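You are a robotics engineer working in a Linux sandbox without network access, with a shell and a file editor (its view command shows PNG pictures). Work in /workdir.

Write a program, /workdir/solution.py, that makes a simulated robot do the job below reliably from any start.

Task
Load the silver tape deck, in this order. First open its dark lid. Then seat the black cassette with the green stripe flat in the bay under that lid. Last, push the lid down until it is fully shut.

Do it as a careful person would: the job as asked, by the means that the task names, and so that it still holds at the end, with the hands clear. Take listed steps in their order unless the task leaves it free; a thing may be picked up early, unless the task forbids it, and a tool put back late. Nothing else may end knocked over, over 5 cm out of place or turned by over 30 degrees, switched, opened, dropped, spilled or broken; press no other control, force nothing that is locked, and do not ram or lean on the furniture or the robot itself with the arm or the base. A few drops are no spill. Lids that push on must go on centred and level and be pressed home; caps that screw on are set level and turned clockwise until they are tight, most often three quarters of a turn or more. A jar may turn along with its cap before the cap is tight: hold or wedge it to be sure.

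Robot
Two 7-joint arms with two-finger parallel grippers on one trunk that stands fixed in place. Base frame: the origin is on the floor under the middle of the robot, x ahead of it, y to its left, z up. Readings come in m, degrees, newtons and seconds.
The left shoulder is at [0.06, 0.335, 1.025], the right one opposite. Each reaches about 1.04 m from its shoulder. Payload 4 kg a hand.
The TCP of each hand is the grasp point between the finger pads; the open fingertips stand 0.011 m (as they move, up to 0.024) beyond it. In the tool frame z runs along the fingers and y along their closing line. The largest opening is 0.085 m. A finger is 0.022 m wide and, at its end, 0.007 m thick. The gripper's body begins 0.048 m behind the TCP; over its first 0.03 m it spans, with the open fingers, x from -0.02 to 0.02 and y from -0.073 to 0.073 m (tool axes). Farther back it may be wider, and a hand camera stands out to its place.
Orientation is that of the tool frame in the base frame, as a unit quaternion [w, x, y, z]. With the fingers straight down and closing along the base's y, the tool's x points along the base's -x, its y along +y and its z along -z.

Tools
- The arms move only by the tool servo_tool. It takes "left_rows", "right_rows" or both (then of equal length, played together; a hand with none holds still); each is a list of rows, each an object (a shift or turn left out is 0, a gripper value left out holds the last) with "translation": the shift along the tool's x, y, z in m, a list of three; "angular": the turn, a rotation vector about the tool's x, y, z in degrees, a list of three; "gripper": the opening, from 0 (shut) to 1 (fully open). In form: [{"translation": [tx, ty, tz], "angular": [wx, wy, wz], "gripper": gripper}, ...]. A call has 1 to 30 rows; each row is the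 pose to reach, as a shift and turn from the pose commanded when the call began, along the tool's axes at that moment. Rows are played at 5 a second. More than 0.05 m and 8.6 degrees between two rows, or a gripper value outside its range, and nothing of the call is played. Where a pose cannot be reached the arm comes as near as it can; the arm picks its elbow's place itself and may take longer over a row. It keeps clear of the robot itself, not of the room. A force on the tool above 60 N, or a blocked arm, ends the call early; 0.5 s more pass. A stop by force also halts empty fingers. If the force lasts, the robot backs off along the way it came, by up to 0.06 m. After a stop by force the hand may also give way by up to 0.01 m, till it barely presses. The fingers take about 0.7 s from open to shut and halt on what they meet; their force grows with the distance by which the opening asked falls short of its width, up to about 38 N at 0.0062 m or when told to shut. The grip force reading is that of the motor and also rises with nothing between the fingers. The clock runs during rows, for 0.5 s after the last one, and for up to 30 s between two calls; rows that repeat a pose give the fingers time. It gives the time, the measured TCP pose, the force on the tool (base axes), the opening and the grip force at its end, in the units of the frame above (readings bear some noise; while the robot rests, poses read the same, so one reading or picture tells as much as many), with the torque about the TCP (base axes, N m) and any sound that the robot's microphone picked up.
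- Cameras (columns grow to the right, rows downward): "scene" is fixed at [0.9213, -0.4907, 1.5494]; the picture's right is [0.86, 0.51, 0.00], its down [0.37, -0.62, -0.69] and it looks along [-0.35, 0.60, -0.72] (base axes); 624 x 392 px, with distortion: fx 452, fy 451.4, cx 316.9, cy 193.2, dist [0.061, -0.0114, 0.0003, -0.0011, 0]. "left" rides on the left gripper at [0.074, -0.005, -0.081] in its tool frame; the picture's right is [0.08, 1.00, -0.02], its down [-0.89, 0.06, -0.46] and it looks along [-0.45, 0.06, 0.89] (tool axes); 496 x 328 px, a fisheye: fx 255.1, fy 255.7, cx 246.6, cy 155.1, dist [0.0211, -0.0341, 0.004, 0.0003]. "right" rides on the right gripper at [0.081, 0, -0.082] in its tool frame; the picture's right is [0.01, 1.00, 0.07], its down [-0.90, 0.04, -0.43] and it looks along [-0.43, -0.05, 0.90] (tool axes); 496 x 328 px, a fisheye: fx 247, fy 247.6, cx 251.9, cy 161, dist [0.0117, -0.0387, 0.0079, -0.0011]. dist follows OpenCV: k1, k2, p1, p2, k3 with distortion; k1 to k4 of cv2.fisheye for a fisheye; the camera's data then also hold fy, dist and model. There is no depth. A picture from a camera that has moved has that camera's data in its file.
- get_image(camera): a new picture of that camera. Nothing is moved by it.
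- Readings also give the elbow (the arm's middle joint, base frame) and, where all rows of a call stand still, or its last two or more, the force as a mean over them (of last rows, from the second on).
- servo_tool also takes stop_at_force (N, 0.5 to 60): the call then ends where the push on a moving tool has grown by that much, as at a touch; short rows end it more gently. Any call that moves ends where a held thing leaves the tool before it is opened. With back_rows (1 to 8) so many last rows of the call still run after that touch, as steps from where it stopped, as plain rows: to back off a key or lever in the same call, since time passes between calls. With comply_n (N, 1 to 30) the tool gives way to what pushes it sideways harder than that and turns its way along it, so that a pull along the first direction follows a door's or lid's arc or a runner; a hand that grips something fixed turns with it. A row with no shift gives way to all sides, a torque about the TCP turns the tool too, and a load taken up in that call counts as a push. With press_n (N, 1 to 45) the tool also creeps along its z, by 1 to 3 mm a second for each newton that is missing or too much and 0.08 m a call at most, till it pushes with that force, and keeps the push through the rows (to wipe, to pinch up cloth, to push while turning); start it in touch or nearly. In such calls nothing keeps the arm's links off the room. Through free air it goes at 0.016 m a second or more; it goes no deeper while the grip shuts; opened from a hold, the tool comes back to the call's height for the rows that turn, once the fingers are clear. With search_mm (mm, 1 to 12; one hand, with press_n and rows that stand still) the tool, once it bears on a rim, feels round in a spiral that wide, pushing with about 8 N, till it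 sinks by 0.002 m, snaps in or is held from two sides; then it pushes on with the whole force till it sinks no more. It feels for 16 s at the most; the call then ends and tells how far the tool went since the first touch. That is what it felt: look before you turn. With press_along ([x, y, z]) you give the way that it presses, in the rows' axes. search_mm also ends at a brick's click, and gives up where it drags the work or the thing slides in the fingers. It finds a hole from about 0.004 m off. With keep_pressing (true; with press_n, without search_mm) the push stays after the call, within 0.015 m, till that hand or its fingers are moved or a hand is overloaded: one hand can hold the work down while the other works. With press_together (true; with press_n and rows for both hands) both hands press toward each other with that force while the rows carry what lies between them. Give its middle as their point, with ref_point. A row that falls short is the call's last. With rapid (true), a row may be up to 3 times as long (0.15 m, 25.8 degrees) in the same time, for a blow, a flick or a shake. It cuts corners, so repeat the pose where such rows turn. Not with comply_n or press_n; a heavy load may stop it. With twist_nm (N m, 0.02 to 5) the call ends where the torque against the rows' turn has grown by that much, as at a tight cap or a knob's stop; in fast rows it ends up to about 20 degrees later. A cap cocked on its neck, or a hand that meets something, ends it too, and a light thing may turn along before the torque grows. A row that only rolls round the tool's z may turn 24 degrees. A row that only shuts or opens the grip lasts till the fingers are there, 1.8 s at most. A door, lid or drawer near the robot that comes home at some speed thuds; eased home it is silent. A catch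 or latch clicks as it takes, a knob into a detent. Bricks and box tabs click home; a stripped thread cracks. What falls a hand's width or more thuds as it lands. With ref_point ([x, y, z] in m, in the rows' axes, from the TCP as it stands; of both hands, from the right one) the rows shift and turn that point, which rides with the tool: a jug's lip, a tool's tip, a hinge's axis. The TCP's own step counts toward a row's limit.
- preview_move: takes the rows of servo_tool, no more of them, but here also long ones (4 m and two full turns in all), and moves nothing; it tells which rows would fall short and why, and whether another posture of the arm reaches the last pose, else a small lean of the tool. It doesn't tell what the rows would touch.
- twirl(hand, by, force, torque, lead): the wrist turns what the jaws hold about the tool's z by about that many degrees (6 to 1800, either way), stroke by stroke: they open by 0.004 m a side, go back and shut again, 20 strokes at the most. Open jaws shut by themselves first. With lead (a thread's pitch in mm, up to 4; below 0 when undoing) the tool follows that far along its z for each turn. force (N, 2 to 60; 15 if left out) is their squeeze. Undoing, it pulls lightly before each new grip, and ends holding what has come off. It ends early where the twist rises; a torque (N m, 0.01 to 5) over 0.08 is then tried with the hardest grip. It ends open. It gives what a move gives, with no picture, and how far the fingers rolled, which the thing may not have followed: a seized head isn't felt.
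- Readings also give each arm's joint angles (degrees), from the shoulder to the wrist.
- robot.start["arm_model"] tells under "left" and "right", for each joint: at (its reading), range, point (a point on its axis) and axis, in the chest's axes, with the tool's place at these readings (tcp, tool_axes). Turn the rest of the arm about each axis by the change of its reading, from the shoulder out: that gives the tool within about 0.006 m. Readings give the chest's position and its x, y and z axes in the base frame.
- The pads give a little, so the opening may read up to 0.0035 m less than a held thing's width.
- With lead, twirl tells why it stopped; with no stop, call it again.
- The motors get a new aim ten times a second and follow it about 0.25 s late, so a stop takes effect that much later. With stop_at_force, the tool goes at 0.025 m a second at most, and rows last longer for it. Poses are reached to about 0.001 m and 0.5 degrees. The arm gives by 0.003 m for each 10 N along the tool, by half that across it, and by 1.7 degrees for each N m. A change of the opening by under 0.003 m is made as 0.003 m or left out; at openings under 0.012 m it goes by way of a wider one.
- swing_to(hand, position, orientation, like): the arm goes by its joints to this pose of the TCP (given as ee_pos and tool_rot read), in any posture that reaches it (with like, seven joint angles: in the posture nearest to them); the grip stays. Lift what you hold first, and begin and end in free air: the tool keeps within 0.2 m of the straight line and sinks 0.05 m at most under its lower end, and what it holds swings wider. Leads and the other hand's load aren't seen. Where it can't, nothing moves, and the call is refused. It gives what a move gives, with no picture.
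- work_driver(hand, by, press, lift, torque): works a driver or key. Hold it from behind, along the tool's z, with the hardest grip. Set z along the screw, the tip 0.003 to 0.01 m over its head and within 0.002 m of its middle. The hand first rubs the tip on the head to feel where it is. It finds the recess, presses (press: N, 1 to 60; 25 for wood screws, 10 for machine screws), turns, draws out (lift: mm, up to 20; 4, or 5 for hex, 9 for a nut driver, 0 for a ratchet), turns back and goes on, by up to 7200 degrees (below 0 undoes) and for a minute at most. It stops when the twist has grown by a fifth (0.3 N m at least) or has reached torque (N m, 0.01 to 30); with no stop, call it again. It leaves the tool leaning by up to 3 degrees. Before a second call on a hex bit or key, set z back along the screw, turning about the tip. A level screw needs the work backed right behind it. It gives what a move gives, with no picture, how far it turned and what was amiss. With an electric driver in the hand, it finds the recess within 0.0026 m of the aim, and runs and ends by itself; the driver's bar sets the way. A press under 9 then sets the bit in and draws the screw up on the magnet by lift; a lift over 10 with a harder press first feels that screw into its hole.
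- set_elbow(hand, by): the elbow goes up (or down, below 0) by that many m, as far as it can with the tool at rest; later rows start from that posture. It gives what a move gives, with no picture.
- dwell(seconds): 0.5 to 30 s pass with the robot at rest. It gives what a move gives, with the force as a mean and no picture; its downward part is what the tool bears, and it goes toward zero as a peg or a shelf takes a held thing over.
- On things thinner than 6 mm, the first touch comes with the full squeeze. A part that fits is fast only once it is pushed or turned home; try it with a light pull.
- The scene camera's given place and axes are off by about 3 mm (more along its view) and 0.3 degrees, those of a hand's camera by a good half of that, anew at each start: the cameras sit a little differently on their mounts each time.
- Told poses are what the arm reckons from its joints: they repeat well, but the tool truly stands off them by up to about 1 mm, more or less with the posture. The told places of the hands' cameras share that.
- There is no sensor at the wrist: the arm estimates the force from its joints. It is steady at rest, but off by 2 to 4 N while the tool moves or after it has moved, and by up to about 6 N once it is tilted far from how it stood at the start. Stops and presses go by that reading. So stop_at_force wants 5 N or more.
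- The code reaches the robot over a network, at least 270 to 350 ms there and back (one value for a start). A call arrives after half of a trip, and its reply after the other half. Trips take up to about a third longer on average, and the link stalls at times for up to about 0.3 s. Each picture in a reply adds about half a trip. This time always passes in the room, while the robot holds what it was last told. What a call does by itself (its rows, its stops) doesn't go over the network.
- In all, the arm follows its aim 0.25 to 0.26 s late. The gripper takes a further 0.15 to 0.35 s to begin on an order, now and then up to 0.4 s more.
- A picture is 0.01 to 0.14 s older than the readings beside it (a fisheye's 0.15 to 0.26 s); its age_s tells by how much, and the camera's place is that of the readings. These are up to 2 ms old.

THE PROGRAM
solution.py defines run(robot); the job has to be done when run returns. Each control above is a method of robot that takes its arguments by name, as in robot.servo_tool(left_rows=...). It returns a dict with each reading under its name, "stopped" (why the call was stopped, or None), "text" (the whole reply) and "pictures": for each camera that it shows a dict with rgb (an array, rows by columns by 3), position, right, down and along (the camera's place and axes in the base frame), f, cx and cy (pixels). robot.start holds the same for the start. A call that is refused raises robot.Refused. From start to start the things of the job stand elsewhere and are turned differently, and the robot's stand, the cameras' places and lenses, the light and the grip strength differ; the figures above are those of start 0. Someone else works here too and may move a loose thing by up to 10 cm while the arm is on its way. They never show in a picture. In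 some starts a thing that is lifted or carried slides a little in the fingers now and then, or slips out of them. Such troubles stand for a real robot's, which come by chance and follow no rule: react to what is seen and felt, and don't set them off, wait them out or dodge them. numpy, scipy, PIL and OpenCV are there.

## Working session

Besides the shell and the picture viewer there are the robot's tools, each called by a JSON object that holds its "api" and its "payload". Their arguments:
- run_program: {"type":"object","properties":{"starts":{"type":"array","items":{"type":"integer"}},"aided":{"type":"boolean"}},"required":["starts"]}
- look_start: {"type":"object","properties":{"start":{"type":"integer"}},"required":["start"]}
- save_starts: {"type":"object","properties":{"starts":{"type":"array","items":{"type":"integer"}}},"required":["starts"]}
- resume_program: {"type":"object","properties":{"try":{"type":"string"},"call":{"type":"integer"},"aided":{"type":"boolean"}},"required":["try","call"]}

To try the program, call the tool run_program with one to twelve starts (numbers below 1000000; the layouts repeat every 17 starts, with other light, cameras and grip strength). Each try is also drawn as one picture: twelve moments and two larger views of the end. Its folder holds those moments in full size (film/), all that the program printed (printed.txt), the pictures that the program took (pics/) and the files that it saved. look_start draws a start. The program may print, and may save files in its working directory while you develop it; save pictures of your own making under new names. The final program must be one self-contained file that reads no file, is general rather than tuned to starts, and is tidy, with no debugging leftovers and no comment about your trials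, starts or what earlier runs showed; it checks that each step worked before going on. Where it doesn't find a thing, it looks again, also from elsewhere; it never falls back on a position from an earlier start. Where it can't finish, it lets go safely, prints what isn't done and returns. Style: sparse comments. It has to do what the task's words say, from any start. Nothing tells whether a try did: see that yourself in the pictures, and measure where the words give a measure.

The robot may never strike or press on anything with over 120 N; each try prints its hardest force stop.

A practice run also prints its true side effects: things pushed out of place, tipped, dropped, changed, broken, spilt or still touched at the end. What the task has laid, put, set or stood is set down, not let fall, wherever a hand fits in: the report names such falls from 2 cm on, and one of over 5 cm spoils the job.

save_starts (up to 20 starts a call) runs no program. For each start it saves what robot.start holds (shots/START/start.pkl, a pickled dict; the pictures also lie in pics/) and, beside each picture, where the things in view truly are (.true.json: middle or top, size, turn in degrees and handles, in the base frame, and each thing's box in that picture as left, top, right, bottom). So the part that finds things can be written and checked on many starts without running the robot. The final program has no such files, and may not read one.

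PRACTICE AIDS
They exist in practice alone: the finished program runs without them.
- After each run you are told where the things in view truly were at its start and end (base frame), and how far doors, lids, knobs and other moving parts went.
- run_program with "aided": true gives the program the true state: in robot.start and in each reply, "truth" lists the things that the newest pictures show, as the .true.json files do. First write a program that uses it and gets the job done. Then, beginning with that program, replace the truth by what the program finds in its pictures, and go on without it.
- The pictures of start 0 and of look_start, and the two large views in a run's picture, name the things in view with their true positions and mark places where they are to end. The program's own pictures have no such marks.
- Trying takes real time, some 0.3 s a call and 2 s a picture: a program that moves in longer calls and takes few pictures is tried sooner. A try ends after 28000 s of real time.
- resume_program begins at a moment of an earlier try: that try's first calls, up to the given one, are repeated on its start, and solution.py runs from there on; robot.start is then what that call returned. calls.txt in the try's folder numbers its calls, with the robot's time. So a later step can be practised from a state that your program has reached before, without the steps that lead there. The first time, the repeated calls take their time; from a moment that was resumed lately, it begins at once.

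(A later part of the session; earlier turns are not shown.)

```bash
cd /workdir; cat dev/build.sh; dev/build.sh final; wc -l solution.py; awk 'length>120' solution.py | wc -l; python -m pyflakes solution.py 2>&1 | head; grep -n "open(\|truth\|imwrite\|pickle" solution.py
```

```text
#!/bin/bash
cd /workdir/dev
cat p1_vision.py p2_arm.py p3_job.py > full.py
if [ "$1" = final ]; then cp full.py ../solution.py; else cat full.py harness.py "$@" > ../solution.py; fi
python3 -c "import ast;ast.parse(open('/workdir/solution.py').read())"; wc -l ../solution.py
1032 ../solution.py
1032 solution.py
0
python3.13: No module named pyflakes
```

```bash
cd /workdir; cat dev/p1_vision.py
```

```text
"""Load the tape deck: open its lid, seat the black cassette in the bay, push the lid shut.

Poses are 4x4 matrices in the base frame. The deck's frame lies in the middle of the lid's hinge,
x toward the back, y to the left, z up. The cassette's frame lies in its middle and is parallel
to the deck's once it is seated.
"""
from itertools import product

import cv2
import numpy as np
from scipy.ndimage import map_coordinates
from scipy.spatial.transform import Rotation

UP = np.array([0.0, 0.0, 1.0])


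def box(x0, x1, y0, y1, z0, z1):
    """Low and high corner in m, from sizes in mm."""
    return np.array([[x0, y0, z0], [x1, y1, z1]]) / 1000


FLOOR, FOOT = -0.0187, -0.0627
BODY = box(-168, 105, -80, 80, -62.7, -18.7)
WALLS = [box(1, 105, -80, 80, -18.7, 1), box(-93, 1, 67, 80, -18.7, 1), box(-93, 1, -80, -67, -18.7, 1)]
KEYS = [box(-153.5, -125.5, y - 16, y + 16, -18.5, -13.9) for y in (54, 18, -18, -54)]
BARS = [box(-87.4, -83.4, -56, 56, -18.7, -14.7), box(-71.5, -21.3, 53, 56, -18.7, -14.7),
        box(-71.5, -21.3, -56, -53, -18.7, -14.7)]
SHUT_LID = box(-91.8, 0.4, -67, 67, -3.3, -0.5)
LID = box(-93, -2, -65.5, 65.5, -1, 1.5)
TAB = box(-107, -88.5, -19, 19, -1.5, 5.5)
CASSETTE = box(-32, 32, -50, 50, -6, 6)
LABEL = box(-13.6, 26.9, -44.3, 44.3, 6, 6)
STRIPE = box(-13.6, -5.4, -44.3, 44.3, 6, 6)
WINDOW = box(-5.4, 9.9, -29.9, 29.9, 6, 6)
HUBS, HUB_RADIUS = np.array([[0.0023, 0.021, 0.006], [0.0023, -0.021, 0.006]]), 0.0052


# ---------------------------------------------------------------- geometry

def shift(x=0.0, y=0.0, z=0.0):
    pose = np.eye(4)
    pose[:3, 3] = x, y, z
    return pose


def turn(x=0.0, y=0.0, z=0.0):
    """Pose from a rotation vector in degrees."""
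    pose = np.eye(4)
    pose[:3, :3] = cv2.Rodrigues(np.radians([float(x), float(y), float(z)]))[0]
    return pose


def rotvec(pose):
    return Rotation.from_matrix(pose[:3, :3]).as_rotvec(degrees=True)


def inv(pose):
    return np.linalg.inv(pose)


def apply(pose, points):
    return np.asarray(points) @ pose[:3, :3].T + pose[:3, 3]


def nudged(pose, step):
    return pose @ shift(*step[:3]) @ turn(*step[3:6])


def yaw_of(pose):
    return np.degrees(np.arctan2(-pose[0, 1], pose[1, 1]))


def tilt_of(pose):
    return np.degrees(np.arccos(np.clip(pose[2, 2], -1, 1)))


def unit(vectors):
    return vectors / (np.linalg.norm(vectors, axis=-1, keepdims=True) + 1e-12)


def corners(block):
    return np.array(list(product(*block.T)))


def tip_reach(opening):
    """How far the fingertips stand beyond the TCP; they swing on links."""
    return np.sqrt(0.0575 ** 2 - (opening / 2 - 0.0055) ** 2) - 0.033


def finger_blocks(opening):
    half, tip = opening * 500, tip_reach(opening) * 1000
    blocks = [box(-11, 11, half, half + 8, -20, tip), box(-14, 14, half, half + 16, -30, tip - 24),
              box(-20, 20, half - 12, 73, -80, tip - 42)]
    return blocks + [np.sort(block * [1, -1, 1], axis=0) for block in blocks]


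def ray_entry(eye, points, pose, block):
    """Where the rays from eye enter a block, as a fraction of the way to the points."""
    back = inv(pose)
    origin = apply(back, eye)
    ways = (block[:, None] - origin) / (apply(back, points) - origin + 1e-12)
    near, far = ways.min(0).max(1), ways.max(0).min(1)
    return np.where((near < far) & (far > 0), near, np.inf)


# ---------------------------------------------------------------- pictures

class View:
    """A picture with its camera. mount corrects the camera's told place; screens hide things."""

    def __init__(self, picture, mount=None, screens=()):
        self.picture = picture
        self.rgb = np.asarray(picture['rgb'], np.float32)
        self.grey = cv2.GaussianBlur(cv2.cvtColor(self.rgb, cv2.COLOR_RGB2GRAY), (0, 0), 0.6)
        self.told = shift(*picture['position'])
        axes = np.column_stack([picture['right'], picture['down'], picture['along']])
        self.told[:3, :3] = Rotation.from_matrix(axes).as_matrix()
        self.mount = np.zeros(6) if mount is None else mount
        self.screens = list(screens)

    @property
    def eye(self):
        return apply(self.told, self.mount[:3])

    def project(self, points, mount=None):
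        camera = nudged(self.told, self.mount if mount is None else mount)
        x, y, z = np.moveaxis(apply(inv(camera), points), -1, 0)
        data, k = self.picture, self.picture['dist']
        radius = np.hypot(x, y) + 1e-12
        angle = np.arctan2(radius, z)
        if data['model'] == 'fisheye':
            angle = np.minimum(angle, 1.4)
            scale = angle * np.polyval([k[3], k[2], k[1], k[0], 1], angle ** 2) / radius
            x, y = x * scale, y * scale
        else:
            scale = np.tan(np.minimum(angle, 0.9)) / radius
            x, y = x * scale, y * scale
            r2 = x * x + y * y
            scale = np.polyval([k[4], k[1], k[0], 1], r2)
            x, y = (x * scale + 2 * k[2] * x * y + k[3] * (r2 + 2 * x * x),
                    y * scale + k[2] * (r2 + 2 * y * y) + 2 * k[3] * x * y)
        return np.stack([data['f'] * x + data['cx'], data['fy'] * y + data['cy']], -1)

    def framed(self, pixels):
        return ((pixels > 3) & (pixels < np.array(self.grey.shape[::-1]) - 4)).all(-1)

    def shows(self, points, screens=()):
        seen = self.framed(self.project(points))
        for pose, block in self.screens + list(screens):
            seen &= ray_entry(self.eye, points, pose, block) > 0.99
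        return seen

    def shades(self, pixels):
        return map_coordinates(self.grey, pixels.T[::-1], order=1, mode='nearest').T

    def colours(self, grid):
        """The picture laid onto a 2-D grid of points in space."""
        pixels = self.project(grid).astype(np.float32)
        return cv2.remap(self.rgb, pixels, None, cv2.INTER_LINEAR, borderMode=cv2.BORDER_REPLICATE)


def plane_grid(area, step):
    x, y = np.meshgrid(*(np.arange(low, high + step / 2, step) for low, high in area.T[:2]), indexing='ij')
    return np.stack([x, y, np.full_like(x, area[1, 2])], -1)


# An edge list has one row per sample: its place, the edge's direction, the way to its bright side.

def line_edge(start, end, bright, spacing=0.002, trim=0.0015):
    start, end = np.asarray(start, float), np.asarray(end, float)
    length = np.linalg.norm(end - start)
    along = (end - start) / length
    steps = np.linspace(trim, length - trim, max(int((length - 2 * trim) / spacing) + 1, 0))
    return np.array([[start + along * step, along, bright] for step in steps]).reshape(-1, 3, 3)


def moved_edges(pose, edges):
    edges = edges @ pose[:3, :3].T
    edges[:, 0] += pose[:3, 3]
    return edges


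def outline(block, eye):
    """Silhouette of a dark block, in the block's frame."""
    facing = np.array([eye < block[0], eye > block[1]])
    edges = [np.zeros((0, 3, 3))]
    for axis, i, j in product(range(3), (0, 1), (0, 1)):
        a, b = (axis + 1) % 3, (axis + 2) % 3
        if facing[i, a] != facing[j, b]:
            ends = block.copy()
            ends[:, a], ends[:, b] = block[i, a], block[j, b]
            outward = unit(np.cross(ends[1] - ends[0], ends[0] - eye))
            edges.append(line_edge(*ends, outward * np.sign(outward @ (ends[0] - block.mean(0)))))
    return np.concatenate(edges)


def dark_outlines(view, pose, dark, light):
    """Visible edges of dark parts against light ones; parts are (pose in the thing, block)."""
    eye = apply(inv(pose), view.eye)
    edges = np.concatenate([moved_edges(part, outline(block, apply(inv(part), eye))) for part, block in dark])
    beside = edges[:, 0] + 0.001 * edges[:, 2]
    keep = view.shows(apply(pose, beside), [(pose @ part, block) for part, block in light])
    for part, block in dark:
        keep &= np.isinf(ray_entry(eye, beside, part, block))
    return edges[keep]


def lid_parts(angle):
    return [(turn(y=angle), LID), (turn(y=angle), TAB)]


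def fixed_parts(blocks):
    return [(np.eye(4), block) for block in blocks]


def deck_shape(lid):
    """The deck's edges with the lid at that angle; of the keys alone if the angle is None."""
    dark, screens = fixed_parts(KEYS), fixed_parts(WALLS)
    if lid is not None and lid < 3:
        dark += fixed_parts(BARS + [SHUT_LID, TAB])
    elif lid is not None:
        dark += fixed_parts(BARS)
        screens += lid_parts(lid)
    return lambda view, pose: dark_outlines(view, pose, dark, screens)


def label_edges():
    def across(block, side, bright, span=None):
        y0, y1 = span or block[:, 1]
        return line_edge([block[side, 0], y0, 0.006], [block[side, 0], y1, 0.006], [bright, 0, 0], trim=0.002)

    def ends(block, bright, trim):
        return [line_edge([block[0, 0], y, 0.006], [block[1, 0], y, 0.006], [0, bright * np.sign(y), 0], 0.0015, trim)
                for y in block[:, 1]]

    edges = [across(LABEL, 0, 1), across(LABEL, 1, -1), across(WINDOW, 0, -1), across(WINDOW, 1, 1)]
    edges += [across(STRIPE, 1, 1, span) for span in zip(LABEL[:, 1], WINDOW[:, 1])]
    edges += ends(LABEL, -1, 0.002) + ends(WINDOW, 1, 0.004)
    for hub, angle in product(HUBS, range(0, 360, 20)):
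        spoke, along = turn(z=angle)[:3, :2].T
        edges.append([[hub + HUB_RADIUS * spoke, along, -spoke]])
    return np.concatenate(edges)


LABEL_EDGES = label_edges()


def label_shape(view, pose):
    return LABEL_EDGES[view.shows(apply(pose, LABEL_EDGES[:, 0]))]


def edge_pixels(view, pose, edges):
    edges = moved_edges(pose, edges)
    pixels = view.project(edges[:, 0])
    along = unit(view.project(edges[:, 0] + 1e-4 * edges[:, 1]) - pixels)
    normal = along[:, ::-1] * [1, -1]
    normal *= np.sign(((view.project(edges[:, 0] + 1e-4 * edges[:, 2]) - pixels) * normal).sum(1))[:, None]
    return pixels, along, normal


def match_edges(view, pose, edges, reach):
    """For each sample the picture's nearest clear edge: (pixel, normal, distance or inf)."""
    pixels, along, normal = edge_pixels(view, pose, edges)
    steps = np.arange(-reach - 1, reach + 1.01, 0.5)
    line = pixels[:, None] + steps[:, None] * normal[:, None]
    profile = np.mean([view.shades(line + side * along[:, None]) for side in (-1, 0, 1)], 0)
    slope = profile[:, 2:] - profile[:, :-2]
    before, here, after = slope[:, :-2], slope[:, 1:-1], slope[:, 2:]
    peak = (here > before) & (here >= after) & (here > 2 + 0.02 * profile[:, 2:-2])
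    merit = peak * here * np.exp(-(steps[2:-2] / reach) ** 2)
    best = np.arange(len(edges)), merit.argmax(1)
    bend = np.minimum(before[best] - 2 * here[best] + after[best], -1e-6)
    offset = steps[2:-2][best[1]] + np.clip(0.25 * (before[best] - after[best]) / bend, -0.25, 0.25)
    return pixels + offset[:, None] * normal, normal, np.where(peak[best], offset, np.inf)


def support(view, pose, shape):
    """The share of a shape's visible edges that the picture bears out."""
    edges = shape(view, pose)
    if len(edges) < 40:
        return 0.0
    return float((np.abs(match_edges(view, pose, edges, 2)[2]) < 1.2).sum() / max(len(edges), 100))


def fit(views, pose, shape, freedom, reaches=(6, 4, 3, 2, 2), mount_freedom=None):
    """Fit a shape's pose to the pictures' edges; freedom is its doubt (m, degrees) along its own axes.

    With mount_freedom the mount that the views share is corrected as well.
    """
    mount = views[0].mount
    spread = np.r_[freedom, np.zeros(6) if mount_freedom is None else mount_freedom, 0.3]
    free = np.flatnonzero(spread)
    state = np.r_[np.zeros(6), mount, 0.0]

    def misses(state, found):
        at = nudged(pose, state)
        own = None if mount_freedom is None else state[6:12]
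        return np.concatenate([((view.project(apply(at, points), own) - pixels) * normal).sum(1) + state[12]
                               for view, points, pixels, normal in found])

    for reach in reaches:
        found = []
        for view in views:
            edges = shape(view, nudged(pose, state))
            if len(edges):
                pixels, normal, offset = match_edges(view, nudged(pose, state), edges, reach)
                hit = np.isfinite(offset)
                found.append((view, edges[hit, 0], pixels[hit], normal[hit]))
        if sum(len(item[1]) for item in found) < 20:
            break
        miss = misses(state, found)
        slopes = np.column_stack([misses(state + np.eye(13)[i] * spread[i] * 1e-3, found) - miss for i in free]) * 1e3
        step = np.zeros(len(free))
        for _ in range(6):
            weighted = slopes.T / (1 + ((miss + slopes @ step) / (0.25 * reach)) ** 2)
            step = -np.linalg.solve(weighted @ slopes + np.eye(len(free)), weighted @ miss + state[free] / spread[free])
        state[free] += step * spread[free]
        if mount_freedom is not None:
            mount[:] = state[6:12]
    pose = nudged(pose, state)
    return pose, [support(view, pose, shape) for view in views]


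def edge_field(grey, floor):
    slope = np.dstack([cv2.Sobel(grey, cv2.CV_32F, *order) / 8 for order in ((1, 0), (0, 1))])
    return slope / (np.linalg.norm(slope, axis=2, keepdims=True) + floor)


def search_plane(view, frame, area, patches, yaws, count=3, step=0.002):
    """The best places for a flat pattern of (block, shade) patches on the top of an area in a frame."""
    grid = plane_grid(area, step / 2)
    grey = cv2.GaussianBlur(cv2.cvtColor(view.colours(apply(frame, grid)), cv2.COLOR_RGB2GRAY), (0, 0), 1.4)
    grid, grey = grid[::2, ::2], grey[::2, ::2]
    field = edge_field(np.log(grey + 20), 0.06) * view.framed(view.project(apply(frame, grid)))[..., None]
    spots = np.concatenate([corners(block) for block, _ in patches[1:]])
    middle = (spots.min(0) + spots.max(0)) / 2
    middle[2] = patches[1][0][1, 2]
    half = int(np.linalg.norm((spots - middle)[:, :2], axis=1).max() / step) + 4
    field = cv2.copyMakeBorder(field, half, half, half, half, cv2.BORDER_CONSTANT)
    sheet = plane_grid(box(-1, 1, -1, 1, 0, 0) * 1000 * half * step, step / 2)
    best, best_yaw = np.full(grey.shape, -1.0), np.zeros(grey.shape)
    for yaw in yaws:
        points = apply(shift(*middle) @ turn(z=-yaw), sheet)[..., :2]
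        drawing = np.zeros(points.shape[:2], np.float32)
        for block, shade in patches:
            drawing[((points > block[0, :2]) & (points < block[1, :2])).all(-1)] = shade
        pattern = edge_field(cv2.GaussianBlur(drawing, (0, 0), 1.4)[::2, ::2], 0.1)
        score = cv2.matchTemplate(field, pattern, cv2.TM_CCORR) / (pattern ** 2).sum()
        best_yaw[score > best] = yaw
        best = np.maximum(best, score)
    places = []
    for _ in range(count):
        i, j = np.unravel_index(best.argmax(), best.shape)
        places.append((best[i, j], frame @ shift(*grid[i, j]) @ turn(z=best_yaw[i, j]) @ shift(*-middle)))
        best[max(i - 8, 0):i + 9, max(j - 8, 0):j + 9] = -1
    return places


EVERYWHERE = box(-999, 999, -999, 999, 0, 0)
LEVEL = np.array([0.02, 0.02, 0.02, 0, 0, 5])
FLAT = np.array([0.02, 0.02, 0, 0, 0, 5])
LOOSE = np.array([0.02, 0.02, 0.02, 8, 8, 8])
IN_FINGERS = np.array([0.004, 0.02, 0.006, 10, 6, 3])
WIDE = (12, 8, 6, 4, 3, 2, 2)
MOUNT_FREEDOM = np.array([0.002, 0.002, 0.004, 0.2, 0.2, 0.2])


def greenness(view, pose, block, pale):
    """How much greener a patch is than the pale points next to it."""
    inner = block + [[0.002, 0.002, 0], [-0.002, -0.002, 0]]
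    shades = [np.log(np.median(view.colours(apply(pose, points)).reshape(-1, 3), 0) + 5)
              for points in (plane_grid(inner, 0.002), pale)]
    red, green, blue = shades[0] - shades[1]
    return green - max(red, blue)


def best_fit(view, poses, shape, freedom, is_right, least):
    best, found = least, None
    for pose in poses:
        pose, (share,) = fit([view], pose, shape, freedom)
        if share > best and is_right(view, pose):
            best, found = share, pose
    return found


def likely_places(view, planes, patches, yaws):
    places = [place for plane in planes for place in search_plane(view, *plane, patches, yaws)]
    return [pose for _, pose in sorted(places, key=lambda place: -place[0])[:8]]


def has_green_key(view, pose):
    return greenness(view, pose, KEYS[1], plane_grid(box(-120, -112, -60, 60, 0, -18.7), 0.004)) > 0.05


def search_deck(view, planes, lid, freedom, guesses=()):
    """The deck's pose in one picture, or None."""
    patches = [(EVERYWHERE, 1)] + [(key, 0.3 if key is KEYS[1] else 0) for key in KEYS]
    poses = [*guesses, *likely_places(view, planes, patches, range(-42, 43, 6))]
    return best_fit(view, poses, deck_shape(lid), freedom, has_green_key, 0.45)


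def lid_contrast(view, deck, angle, gap, beyond=0.0):
    """How clearly the lid's outline, beyond a distance from the hinge, shows at this angle."""
    edges = dark_outlines(view, deck, lid_parts(angle), fixed_parts(WALLS))
    edges = edges[np.hypot(edges[:, 0, 0], edges[:, 0, 2]) > beyond]
    if len(edges) < 20:
        return 0.0
    pixels, _, normal = edge_pixels(view, deck, edges)
    outside, inside = (np.log(view.shades(pixels + side * gap * normal) + 10) for side in (1, -1))
    return np.tanh(1.5 * (outside - inside)).sum() / max(len(edges), 60)


def lid_angle(view, deck):
    """The lid's opening in degrees, or None if the picture doesn't show it."""
    contrast, rough = max((lid_contrast(view, deck, angle, 3, 0.03), angle) for angle in range(103))
    if contrast < 0.2:
        return None
    return max(rough + np.arange(-2, 2.1, 0.25), key=lambda angle: lid_contrast(view, deck, angle, 0.7, 0.09))


def is_green_striped(view, pose):
    pale = np.array([[[x, y, 0.006] for x in (-0.001, 0.003, 0.007) for y in (-0.04, -0.036, 0.036, 0.04)]])
    return greenness(view, pose, STRIPE, pale) > 0.03


def search_cassette(view, planes, freedom):
    """The pose of the black cassette with the green stripe in one picture, or None."""
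    patches = [(EVERYWHERE, 0), (LABEL, 1), (STRIPE, 0.7), (WINDOW, 0.1)]
    patches += [(hub + box(-5, 5, -5, 5, 0, 0), 1) for hub in HUBS]
    poses = likely_places(view, planes, patches, range(0, 360, 8))
    return best_fit(view, poses, label_shape, freedom, is_green_striped, 0.55)
```

```bash
cd /workdir; cat dev/p2_arm.py; cat dev/p3_job.py
```

```text
# ---------------------------------------------------------------- the working arm

SHOULDER = np.array([0.06, -0.335, 1.025])
WRIST_TO_TCP, WRIST_REACH = 0.3095, 0.723
OPEN = 0.085
CAMERA_BODY = box(45, 105, -25, 25, -110, -62)
WRIST_BODY = box(-45, 45, -45, 45, -180, -78)


def tool(pitch=0.0, roll=0.0):
    """The tool's axes, pitched ahead from straight down and then rolled about the fingers."""
    return turn(y=180 - pitch) @ turn(z=roll)


def read_pose(reply, hand):
    pose = shift(*reply[hand + '_ee_pos'])
    pose[:3, :3] = Rotation.from_quat(np.roll(reply[hand + '_tool_rot'], -1)).as_matrix()
    return pose


def bearing(point):
    return np.degrees(np.arctan2(point[1] - SHOULDER[1], point[0] - SHOULDER[0]))


def coordinates(pose):
    """Position, lean and roll of the tool; the roll runs from one stop of the wrist (0) to the other (360)."""
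    lean = unit(np.cross(-UP, pose[:3, 2])) * (180 - tilt_of(pose))
    roll = yaw_of(inv(turn(*lean) @ tool()) @ pose)
    return np.r_[pose[:3, 3], lean, (roll + bearing(pose[:3, 3])) % 360]


def pose_from(values):
    return shift(*values[:3]) @ turn(*values[3:6]) @ tool(0, values[6] - bearing(values))


def overreach(pose):
    return np.linalg.norm(apply(pose, [0, 0, -WRIST_TO_TCP]) - SHOULDER) - WRIST_REACH


def in_reach(pose):
    """Whether the arm gets to the pose and a little above it."""
    return max(overreach(pose), overreach(shift(z=0.015) @ pose)) < 0 and 20 < coordinates(pose)[6] < 340


def first_in_reach(poses):
    poses = list(poses)
    return next(filter(in_reach, poses), poses[-1])


def backed_off(pose, distance):
    """The pose that far back along the fingers, drawn toward the shoulder as far as the reach asks."""
    inward = unit((SHOULDER - pose[:3, 3]) * [1, 1, 0])
    pose = pose @ shift(z=-distance)
    return shift(*inward * 1.1 * max(overreach(pose), 0)) @ pose


def gap(one, other):
    """Distance and angle between two poses."""
    step = inv(one) @ other
    return np.linalg.norm(step[:3, 3]), np.linalg.norm(rotvec(step))


def is_near(one, other, distance, angle):
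    return bool(np.all(np.less(gap(one, other), (distance, angle))))


def between(start, end, stride):
    start, end = coordinates(start), coordinates(end)
    count = max(int(np.ceil(np.linalg.norm((end - start)[:3]) / stride)), 1)
    while True:
        poses = [pose_from(values) for values in np.linspace(start, end, count + 1)]
        if abs(end[6] - start[6]) < 20 * count and all(is_near(a, b, 0.048, 8) for a, b in zip(poses, poses[1:])):
            return poses[1:]
        count += 1


class Arm:
    """The right arm. aim is the pose last commanded, pose the one measured."""

    def __init__(self, robot):
        self.robot = robot
        self.mount = np.zeros(6)
        self.read(robot.start)
        self.aim = self.pose

    def read(self, reply):
        self.pose = read_pose(reply, 'right')
        self.width = reply['right_width']

    def swing(self, pose):
        """Go by the joints, into a posture with the elbow up."""
        quaternion = np.roll(Rotation.from_matrix(pose[:3, :3]).as_quat(), 1)
        joints = [bearing(pose[:3, 3]), 20, 0, 80, 0, 80, 180 - coordinates(pose)[6]]
        self.read(self.robot.swing_to(hand='right', position=pose[:3, 3].tolist(), orientation=quaternion.tolist(),
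                                      like=[float(angle) for angle in joints]))
        self.aim = self.pose

    def move(self, *poses, opening=None, stride=0.03, touching=False, **options):
        """Go through the poses; tells whether that was done without a stop."""
        poses = [self.aim, *poses]
        path = [pose for start, end in zip(poses, poses[1:]) for pose in between(start, end, stride)] + poses[-1:]
        for first in range(0, len(path), 20):
            part = path[first:first + 20]
            rows = [{'translation': step[:3, 3].tolist(), 'angular': rotvec(step).tolist()}
                    for step in inv(self.aim) @ part]
            if opening is not None:
                rows = [{**row, 'gripper': opening / OPEN} for row in rows]
            reply = self.robot.servo_tool(right_rows=rows, **options)
            self.read(reply)
            self.aim = part[-1]
            if reply['stopped'] or 'out of reach' in reply['text']:
                self.aim = self.pose
                return False
        if not touching:
            self.aim = self.pose
        return is_near(poses[-1], self.pose, 0.02, 5)

    def grip(self, opening):
        self.move(opening=opening, touching=True)
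        return self.width

    def look(self):
        reply = self.robot.get_image(camera='right')
        self.width = reply.get('right_width', self.width)
        return View(reply['pictures']['right'], self.mount, [(self.pose, block) for block in finger_blocks(self.width)])


def park_left_hand(robot):
    pose = read_pose(robot.start, 'left')
    way = apply(inv(pose), [0.36, 0.42, max(pose[2, 3], 1.16)])
    count = int(np.linalg.norm(way) / 0.04) + 1
    robot.servo_tool(left_rows=[{'translation': (way * (i + 1) / count).tolist()} for i in range(count)])


# ---------------------------------------------------------------- the job

SEAT = shift(-0.049, 0, FLOOR + 0.006)
SIDE_VIEW = shift(-0.14, -0.02, 0.075) @ tool(30, 90)
ROUND_VIEWS = [shift(-0.2, 0, 0.13) @ tool(18, 15), SIDE_VIEW, shift(-0.15, 0.02, 0.08) @ tool(30, 270),
               shift(-0.18, 0, 0.06) @ tool(45, 180)]
BEFORE_LID = shift(-0.145, 0, 0.09) @ tool(40, 180)
CLEAR = shift(-0.24, 0, 0.16) @ tool(30, 180)
APPROACH_OPENING, RELEASE_OPENING = 0.078, 0.071
HOLDING_OPENING = 0.054  # fingers that shut further would lengthen onto a dropped cassette
CARRY_HEIGHT = 0.006
GRIPPING_TIPS = np.array([[x, y, tip_reach(0.064)] for x in (-0.011, 0.011) for y in (-0.039, 0.039)])


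class Unfinished(Exception):
    pass


def hand_points(opening):
    blocks = finger_blocks(opening) + [CAMERA_BODY, WRIST_BODY]
    return np.concatenate([list(product(*np.linspace(*block, 5).T)) for block in blocks])


HAND_POINTS = np.concatenate([hand_points(APPROACH_OPENING), hand_points(0.064)])


def fingertips(pitch, opening):
    """The tool's pose, pitched ahead, about the low edge of its two fingertips."""
    return tool(pitch, 180) @ shift(0.011, 0, -tip_reach(opening))


def grip_on_cassette(roll, lean, skew, depth):
    """The tool's pose in the cassette's frame, with the fingers on its long sides.

    It leans along those sides and is skewed across them; the higher finger reaches depth below the top.
    """
    axes = turn(y=skew) @ turn(lean) @ tool(0, roll)
    pads = apply(axes, [[[x, y, tip_reach(0.064)] for x in (-0.011, 0.011)] for y in (-0.032, 0.032)])
    along = 0.009 * np.sin(np.radians(lean)) - pads[..., 1].mean()
    up = 0.006 - depth - pads[..., 2].min(1).max()
    return shift(up * np.tan(np.radians(skew)), along, up) @ axes


class Job:
    def __init__(self, robot):
        self.robot = robot
        self.arm = Arm(robot)
        self.overview = self.deck = self.lid = self.cassette = self.held = self.origin = None
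        self.heading = 0

    # Looking

    def survey(self):
        """Pictures of the whole work top, each from another place."""
        yield View(self.robot.get_image(camera='scene')['pictures']['scene'])
        for y, roll in ((-0.1, 180), (0.12, 150), (-0.32, 200)):
            self.arm.move(shift(0.55, y, 1.08) @ tool(45, roll), opening=OPEN)
            yield self.arm.look()
        yield View(self.robot.get_image(camera='scene')['pictures']['scene'])

    def get_ready(self):
        park_left_hand(self.robot)
        for x, y in ((0.4, -0.25), (0.33, -0.3), (0.48, -0.2)):
            try:
                return self.arm.swing(shift(x, y, 1.18) @ tool(0, 15))
            except self.robot.Refused:
                continue

    def find_deck(self):
        planes = [(np.eye(4), box(450, 1050, -550, 550, 0, z)) for z in (770, 850, 930)]
        for view in self.survey():
            for lid in (0, None):
                deck = search_deck(view, planes, lid, LEVEL)
                if deck is not None and self.measure_deck(deck):
                    self.overview = view
                    return
        raise Unfinished('the tape deck was not found')

    def measure_deck(self, deck):
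        """Look from all round; that gives the deck's pose and the hand camera's true place."""
        views = []
        for stand in ROUND_VIEWS:
            self.arm.move(deck @ stand, opening=OPEN)
            views.append(self.arm.look())
            if len(views) == 1:
                planes = [(deck, box(-260, -20, -120, 120, 0, z)) for z in (-45, -14, 15)]
                deck = search_deck(views[0], planes, None, LEVEL)
                if deck is None:
                    return False
        deck, _ = fit(views, deck, deck_shape(None), LEVEL, WIDE, MOUNT_FREEDOM)
        self.lid = lid_angle(views[1], deck)
        self.deck, shares = fit(views, deck, deck_shape(self.lid), LEVEL, mount_freedom=MOUNT_FREEDOM)
        return self.lid is not None and np.median(shares) > 0.45

    def inspect_deck(self):
        """Update the deck's place and its lid's angle."""
        self.arm.move(self.deck @ SIDE_VIEW, opening=OPEN)
        view = self.arm.look()
        deck = search_deck(view, [(self.deck, box(-260, -20, -120, 120, 0, -13.9))], None, FLAT, [self.deck])
        lid = None if deck is None else lid_angle(view, deck)
        if lid is None:
            self.arm.move(self.deck @ CLEAR)
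            self.find_deck()
        else:
            self.deck, self.lid = fit([view], deck, deck_shape(lid), FLAT)[0], lid

    def over(self, pose, pitch, roll):
        """A place to look at something from, clear of the open lid."""
        x, y, z = apply(inv(self.deck), pose[:3, 3])
        return self.deck @ shift(min(x - 0.05, -0.13), y, max(z + 0.085, 0.055)) @ tool(pitch, roll)

    def cassette_views(self):
        if self.cassette is None:
            yield self.overview
        else:
            for rise, pitch, roll in ((0, 30, 90), (0.07, 40, 180)):
                self.arm.move(shift(z=rise) @ self.over(self.cassette, pitch, roll), opening=OPEN)
                yield self.arm.look()
        yield from self.survey()

    def find_cassette(self):
        """Find it on the top, on the deck or leaning against it; gives the close pictures of it."""
        lying = [(self.deck, box(-500, 100, -450, 450, 0, -50.7)), (self.deck, box(-190, 10, -90, 90, 0, -4))]
        leaning = [(self.deck @ shift(-0.168, 0, FLOOR) @ turn(y=-slope), box(-70, 40, -130, 130, 0, 12))
                   for slope in (25, 45, 65)]
        for view in self.cassette_views():
            for planes in (lying, leaning):
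                pose = search_cassette(view, planes, LOOSE if view.screens else FLAT)
                views = None if pose is None else self.measure_cassette(pose)
                if views:
                    return views
        raise Unfinished('the black cassette with the green stripe was not found')

    def measure_cassette(self, pose):
        """Fix its pose by two close pictures that agree."""
        views = []
        for pitch, roll in ((30, 90), (45, 180), (30, 250), (20, 130), (30, 50)):
            self.arm.move(self.over(pose, pitch, roll), opening=OPEN)
            view = self.arm.look()
            seen = search_cassette(view, [(pose, box(-140, 140, -140, 140, 0, 6))], LOOSE)
            if seen is None:
                continue
            views = views + [view] if is_near(seen, pose, 0.008, 10) else [view]
            pose, shares = fit(views, seen, label_shape, LOOSE)
            if len(views) > 1 and min(shares) > 0.4:
                self.cassette = self.settled(views, pose)
                return views
        return None

    def settled(self, views, pose):
        """Fit the pose anew as a level one if the cassette lies on the bare top."""
        if tilt_of(pose) < 3 and pose[2, 3] < self.deck[2, 3] + FOOT + 0.01:
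            return fit(views, shift(*pose[:3, 3]) @ turn(z=yaw_of(pose)), label_shape, LEVEL)[0]
        return pose

    def follow_deck(self, views, freedom, reaches):
        """Correct the deck's place by pictures in which the cassette may hide a part of it."""
        views = [View(view.picture, view.mount, view.screens + [(self.cassette, CASSETTE * 1.05)]) for view in views]
        deck, shares = fit(views, self.deck, deck_shape(self.lid), freedom, reaches)
        if min(shares) > 0.4:
            self.deck = deck

    def is_seated(self):
        pose = inv(self.deck) @ self.cassette
        behind_bar = apply(pose, corners(CASSETTE))[:, 0].min() > BARS[0][1, 0] - 0.001
        between_bars = abs(pose[1, 3]) < 0.0035 and abs(pose[0, 1]) < 0.1
        return behind_bar and between_bars and abs(pose[2, 3] - SEAT[2, 3]) < 0.003 and tilt_of(pose) < 1.8

    # The lid

    def on_lid(self, angle, point, pitch, finger):
        """The tool's pose that brings a point of the fingers to a point of the lid."""
        spot = apply(turn(y=angle), point)
        return self.deck @ shift(*spot) @ tool(pitch, 180) @ shift(*-np.array(finger))

    def lift_tab(self, squeeze):
        """Pinch the tab by its sides and raise the lid until the fingers fit under it."""
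        arm, start = self.arm, 0 if self.lid < 3 else self.lid
        finger = [0.006, 0, tip_reach(0.039) - 0.0035]
        arc = [self.on_lid(angle, [-0.1025, 0, 0.002], 47 - 0.5 * angle, finger)
               for angle in start + (32 - start) * np.linspace(0, 1, 9) ** 1.5]
        arm.move(arc[0] @ shift(z=-0.02), opening=0.052, stride=0.015)
        if arm.move(arc[0], stop_at_force=10):
            arm.grip(squeeze)
            arm.move(*arc[1:], touching=True)
            arm.grip(0.052)
        arm.move(arm.aim @ shift(z=-0.025), self.deck @ BEFORE_LID, stride=0.012)

    def push_lid_up(self):
        finger = [0.011, 0, tip_reach(0.052)]
        arc = [self.on_lid(angle, [-0.075, 0, -0.0015], 50, finger) for angle in np.linspace(self.lid - 12, 97, 12)]
        if self.arm.move(arc[0] @ shift(z=-0.04), opening=0.052, stride=0.02):
            self.arm.move(*arc, stride=0.012, touching=True)
            self.arm.move(self.arm.aim @ shift(z=-0.03), self.deck @ BEFORE_LID)

    def open_lid(self):
        squeeze = 0.037
        for _ in range(6):
            if self.lid > 90:
                return
            if self.lid < 23:
                self.lift_tab(squeeze)
                squeeze = 0
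            else:
                self.push_lid_up()
            self.inspect_deck()
        raise Unfinished('the lid did not open')

    def shut_lid(self):
        arm = self.arm
        for press in (0.008, 0.014, 0.02, 0.026):
            if self.lid > 45:
                hook = [self.on_lid(angle, [-0.107, 0, 0.004], 55, [-0.011, 0, tip_reach(0) - 0.012])
                        for angle in np.linspace(self.lid + 8, 38, 11)]
                arm.move(self.deck @ shift(-0.11, 0, 0.15) @ tool(55, 180), opening=0)
                if arm.move(shift(z=0.025) @ hook[0], stride=0.02):
                    arm.move(*hook, stride=0.012, touching=True)
                self.lid = 30
            arc = [self.on_lid(angle, [-0.097, 0, 0.0055], 40, [-0.011, 0, tip_reach(0)])
                   for angle in np.linspace(self.lid + 12, 3, 8)]
            if arm.move(*arc, opening=0, stride=0.012, touching=True):
                arm.move(shift(z=-0.005 - press) @ arc[-1], stride=0.001, touching=True)
            arm.move(shift(z=0.03) @ arm.pose, stride=0.012)
            self.inspect_deck()
            if self.lid < 1.8:
                return
        raise Unfinished('the lid did not shut fully')

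    # The cassette

    def is_free(self, pose):
        """Whether the hand clears the top and the deck."""
        points = apply(inv(self.deck) @ pose, HAND_POINTS)
        for part, block in fixed_parts([BODY] + WALLS + KEYS + BARS) + lid_parts(self.lid):
            local = apply(inv(part), points)
            if ((local > block[0] - 0.0008) & (local < block[1] + 0.0008)).all(1).any():
                return False
        return points[:, 2].min() > FOOT - 0.002

    def holding_at(self, held, edge, least_pitch):
        """The tool's pose with the cassette's near edge at a place, or higher if the fingertips stand out below.

        The far edge is pitched up as far as the arm's reach asks.
        """
        def pitched(pitch):
            pose = turn(y=-pitch) @ shift(0.032, 0, 0.006) @ turn(z=self.heading) @ inv(held)
            return shift(*edge) @ shift(z=max(-0.002 - apply(pose, GRIPPING_TIPS)[:, 2].min(), 0)) @ pose

        poses = [pitched(pitch) for pitch in range(50)]
        steep = [pose for pose in poses if abs(pose[2, 1]) >= np.sin(np.radians(least_pitch))]
        return first_in_reach(self.deck @ pose for pose in steep or poses)

    def release_pose(self, held):
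        """The cassette rests on the bay's front bar here: a finger doesn't fit in behind that."""
        return self.holding_at(held, [-0.091, 0, FLOOR + 0.0025], 18)

    def plan_grip(self):
        """The plainest grip that can be reached here and at the bay, in the cassette's frame, or None."""
        rolls = {roll: coordinates(self.cassette @ tool(0, roll))[6] for roll in (90, 270)}

        def cost(choice):
            roll, lean, skew, depth = choice
            camera_sinks = lean * (roll - 180) > 0
            turning = abs(rolls[roll] - roll - 20) + roll / 2
            return abs(lean) * (1 + camera_sinks) + 2.5 * abs(skew) - 3000 * depth + turning / 100

        if tilt_of(self.cassette) < 3 and self.cassette[2, 3] < self.deck[2, 3] + FOOT + 0.012:
            choices = product(rolls, range(-15, 16, 3), [0], [0.0105, 0.009])
        else:
            choices = [choice for choice in product(rolls, range(-30, 31, 6), range(-16, 17, 2), [0.01, 0.007, 0.005])
                       if choice[3] + 0.0011 * abs(choice[2]) < 0.023]
        for choice in sorted(choices, key=cost):
            grip = grip_on_cassette(*choice)
            if in_reach(self.cassette @ grip) and self.is_free(self.cassette @ grip):
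                for heading in (0, 180):
                    self.heading = heading
                    if tilt_of(self.release_pose(inv(grip)) @ inv(grip)) < 36:
                        return grip
        return None

    def still_there(self, view):
        pose, (share,) = fit([view], self.cassette, label_shape, LEVEL, WIDE)
        return share > 0.3 and is_near(pose, self.cassette, 0.006, 4)

    def pick(self, grip, views):
        arm = self.arm
        pose = self.cassette @ grip
        arm.move(backed_off(pose, 0.09), opening=OPEN)
        arm.move(backed_off(pose, 0.032), stride=0.015)
        view = arm.look()
        if self.still_there(view):
            views = views + [view]
            self.cassette = self.settled(views, fit(views, self.cassette, label_shape, LOOSE)[0])
            pose = self.cassette @ grip
            arm.move(backed_off(pose, 0.015), opening=APPROACH_OPENING, stride=0.008)
            arm.move(pose, stop_at_force=8)
            if is_near(arm.pose, pose, 0.003, 3) and self.still_there(arm.look()):
                if abs(arm.grip(HOLDING_OPENING) - 0.064) < 0.0045:
                    self.held, self.origin = inv(grip), self.cassette
                    return True
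                arm.grip(APPROACH_OPENING)
        arm.move(backed_off(arm.aim, 0.02), backed_off(pose, 0.09), stride=0.015)
        return False

    def carry(self, *poses, **options):
        """Move with the cassette; tells whether it got there in the fingers."""
        arm = self.arm
        arrived = arm.width > 0.058 and arm.move(*poses, **options)
        self.cassette = arm.pose @ self.held
        if not arrived:
            arm.grip(HOLDING_OPENING)
        if arm.width < 0.058:
            self.held = None
            arm.move(backed_off(arm.aim, 0.04), stride=0.012)
        elif not arrived:
            self.put_back()
        return self.held is not None

    def put_back(self):
        """Set the cassette down where it was taken from."""
        arm = self.arm
        home = self.origin @ inv(self.held)
        rise = max(self.deck[2, 3] + 0.02 - self.origin[2, 3], 0.02)
        if not is_near(arm.pose, home, 0.05, 10):
            arm.move(backed_off(arm.aim, 0.015), backed_off(home, rise), stride=0.015)
        arm.move(backed_off(home, 0.01), home, stride=0.005, stop_at_force=8)
        arm.grip(APPROACH_OPENING)
        self.held, self.cassette = None, self.origin
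        arm.move(backed_off(arm.aim, 0.05), stride=0.012)

    def aim_at_bay(self):
        """See the held cassette and the bay in one picture; gives the pose to let go in."""
        arm = self.arm
        view = arm.look()
        seen = search_cassette(view, [(arm.pose @ self.held, box(-20, 30, -40, 40, 0, 6))], IN_FINGERS)
        if seen is not None:
            self.cassette, self.held = seen, inv(arm.pose) @ seen
        self.follow_deck([view], FLAT * [1, 1, 1, 1, 1, 0.02], WIDE[2:])
        return self.release_pose(self.held)

    def way_to_bay(self):
        """Poses that take the held cassette low over the deck's front and keys."""
        start = self.arm.aim
        ahead, aside, height = apply(inv(self.deck), self.cassette[:3, 3])
        stations = [(-0.15, 0, CARRY_HEIGHT, 7), (-0.092, 0, 0.002, 18)]
        back = np.zeros(3)
        if height < FLOOR:
            stations = [(x, np.clip(aside, -0.045, 0.045), CARRY_HEIGHT, 0) for x in (-0.258, -0.205)] + stations
            back = -max(ahead + 0.24, 0) * self.deck[:3, 0]
        return [shift(z=0.014) @ start, backed_off(shift(*back) @ start, 0.028),
                *(self.holding_at(self.held, edge, pitch) for *edge, pitch in stations)]

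    def insert(self):
        arm = self.arm
        if not self.carry(*self.way_to_bay()):
            return
        if not self.carry(shift(z=0.005) @ self.aim_at_bay(), stride=0.005):
            return
        release = self.aim_at_bay()
        if self.carry(shift(z=0.004) @ release, release, stride=0.002, touching=True):
            arm.grip(RELEASE_OPENING)
            self.held, self.cassette = None, self.deck @ SEAT
            self.push_home()

    def push_home(self):
        """Push the cassette off the front bar with the finger that has just let go of its near side."""
        arm = self.arm
        roll = 0 if arm.aim[:3, 0] @ self.deck[:3, 1] > 0 else 180
        finger = shift(0, RELEASE_OPENING / 2, -tip_reach(RELEASE_OPENING)) @ turn(z=roll)
        edge = self.deck @ SEAT @ shift(-0.032, 0, 0.003)
        home = first_in_reach(edge @ tool(pitch, 90) @ finger for pitch in range(22, 45))
        arm.move(shift(z=0.005) @ arm.aim, home, stride=0.0025, touching=True)
        arm.move(arm.aim @ shift(z=-0.05), stride=0.012)

    def slide(self, goal, sink=0.0):
        """Rest the fingertips on the cassette and slide its middle to a place in the deck's frame."""
        arm = self.arm
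        top = apply(inv(self.deck) @ self.cassette, [0, 0, 0.006])
        first, last = (self.deck @ shift(*place) @ fingertips(42, 0) for place in (top, [*goal[:2], top[2] - sink]))
        if arm.move(shift(z=0.04) @ first, shift(z=0.008) @ first, opening=0, stride=0.012):
            if arm.move(shift(z=-0.004) @ first, stride=0.002, touching=True):
                bearing_down = shift(z=arm.pose[2, 3] - first[2, 3] - 0.0025)
                arm.move(bearing_down @ first, bearing_down @ last, stride=0.002, touching=True)
        arm.move(shift(z=0.04) @ arm.aim, stride=0.01)

    def rake(self, start, finish, y, z, pitch, opening):
        """Push the cassette by an edge with two fingertips along the deck's x, which also squares it up."""
        arm = self.arm
        first, last = (self.deck @ shift(x, y, z) @ fingertips(pitch, opening) for x in (start, finish))
        above = shift(z=0.02) @ first
        if arm.move(backed_off(above, 0.05), above, opening=opening, stride=0.015):
            arm.move(first, last, stride=0.005, stop_at_force=8)
        arm.move(shift(0.004 * np.sign(start - finish), 0, 0.04) @ arm.aim, stride=0.01)

    def nudge(self, home):
        """Bring a cassette that can't be gripped into the bay, or to where it can be; the keys bear no load."""
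        pose = inv(self.deck) @ self.cassette
        x, y, z = pose[:3, 3]
        near, far = np.sort(apply(pose, corners(CASSETTE))[:, 0])[[0, -1]]
        askew = abs(pose[0, 1])
        if z > FLOOR and abs(y) < 0.085:
            if near < KEYS[0][1, 0]:
                self.rake(far + 0.018, -0.108 if askew < 0.8 else -0.09, np.clip(y, -0.03, 0.03), -0.01, 35, 0.04)
            elif askew > 0.08 or near < BARS[0][0, 0]:
                finish = np.clip(x - 0.032 + 0.04 * askew, -0.08, -0.065)
                self.rake(near - 0.014, finish - 0.004, np.clip(y, -0.01, 0.01), FLOOR + 0.0075, 55, 0.068)
            else:
                self.slide([SEAT[0, 3], -np.clip(y, -0.001, 0.001)])
        elif tilt_of(pose) > 20:
            self.slide(pose[:2, 3] + 0.018 * unit(pose[:2, 2]), sink=z - FOOT - 0.008)
        elif home is not None and gap(home, self.cassette)[0] > 0.03:
            self.slide(pose[:2, 3] + 0.04 * unit((inv(self.deck) @ home - pose)[:2, 3]))
        else:
            too_far = overreach(shift(*self.cassette[:3, 3] + 0.03 * UP) @ tool())
            self.slide([x - 1.2 * too_far - 0.025 if too_far > -0.015 else x + 0.015, y])

    def load_cassette(self):
        home, missed, centred = None, None, False
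        for _ in range(14):
            views = self.find_cassette()
            if self.origin is not None:
                self.follow_deck(views, FLAT, WIDE)
            if self.is_seated():
                if centred or gap(self.cassette, self.deck @ SEAT)[0] < 0.006:
                    return
                centred = True
                self.slide(SEAT[:2, 3])
                continue
            grip = self.plan_grip()
            if home is None and grip is not None:
                home = self.cassette
            if grip is None or (missed is not None and is_near(missed, self.cassette, 0.004, 3)):
                missed = None
                self.nudge(home)
            elif self.pick(grip, views):
                self.insert()
            else:
                missed = self.cassette
        raise Unfinished('the cassette could not be seated')

    def withdraw(self):
        arm = self.arm
        if self.held is not None:
            self.put_back()
        if self.deck is not None:
            arm.move(arm.aim @ shift(z=-0.05), stride=0.015)
            arm.move(self.deck @ CLEAR, opening=OPEN)


def run(robot):
    job = Job(robot)
    steps = [('find the tape deck', job.find_deck), ('open the lid', job.open_lid),
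             ('seat the cassette', job.load_cassette), ('shut the lid', job.shut_lid)]
    try:
        job.get_ready()
        while steps:
            steps[0][1]()
            steps.pop(0)
        print('Done: the cassette is seated and the lid is shut.')
    except (Unfinished, robot.Refused) as trouble:
        print(f"Stopped, as {trouble}. Not done: {', '.join(name for name, _ in steps)}.")
    try:
        job.withdraw()
    except robot.Refused as trouble:
        print(f'Not done: drawing the hand back ({trouble}).')
```

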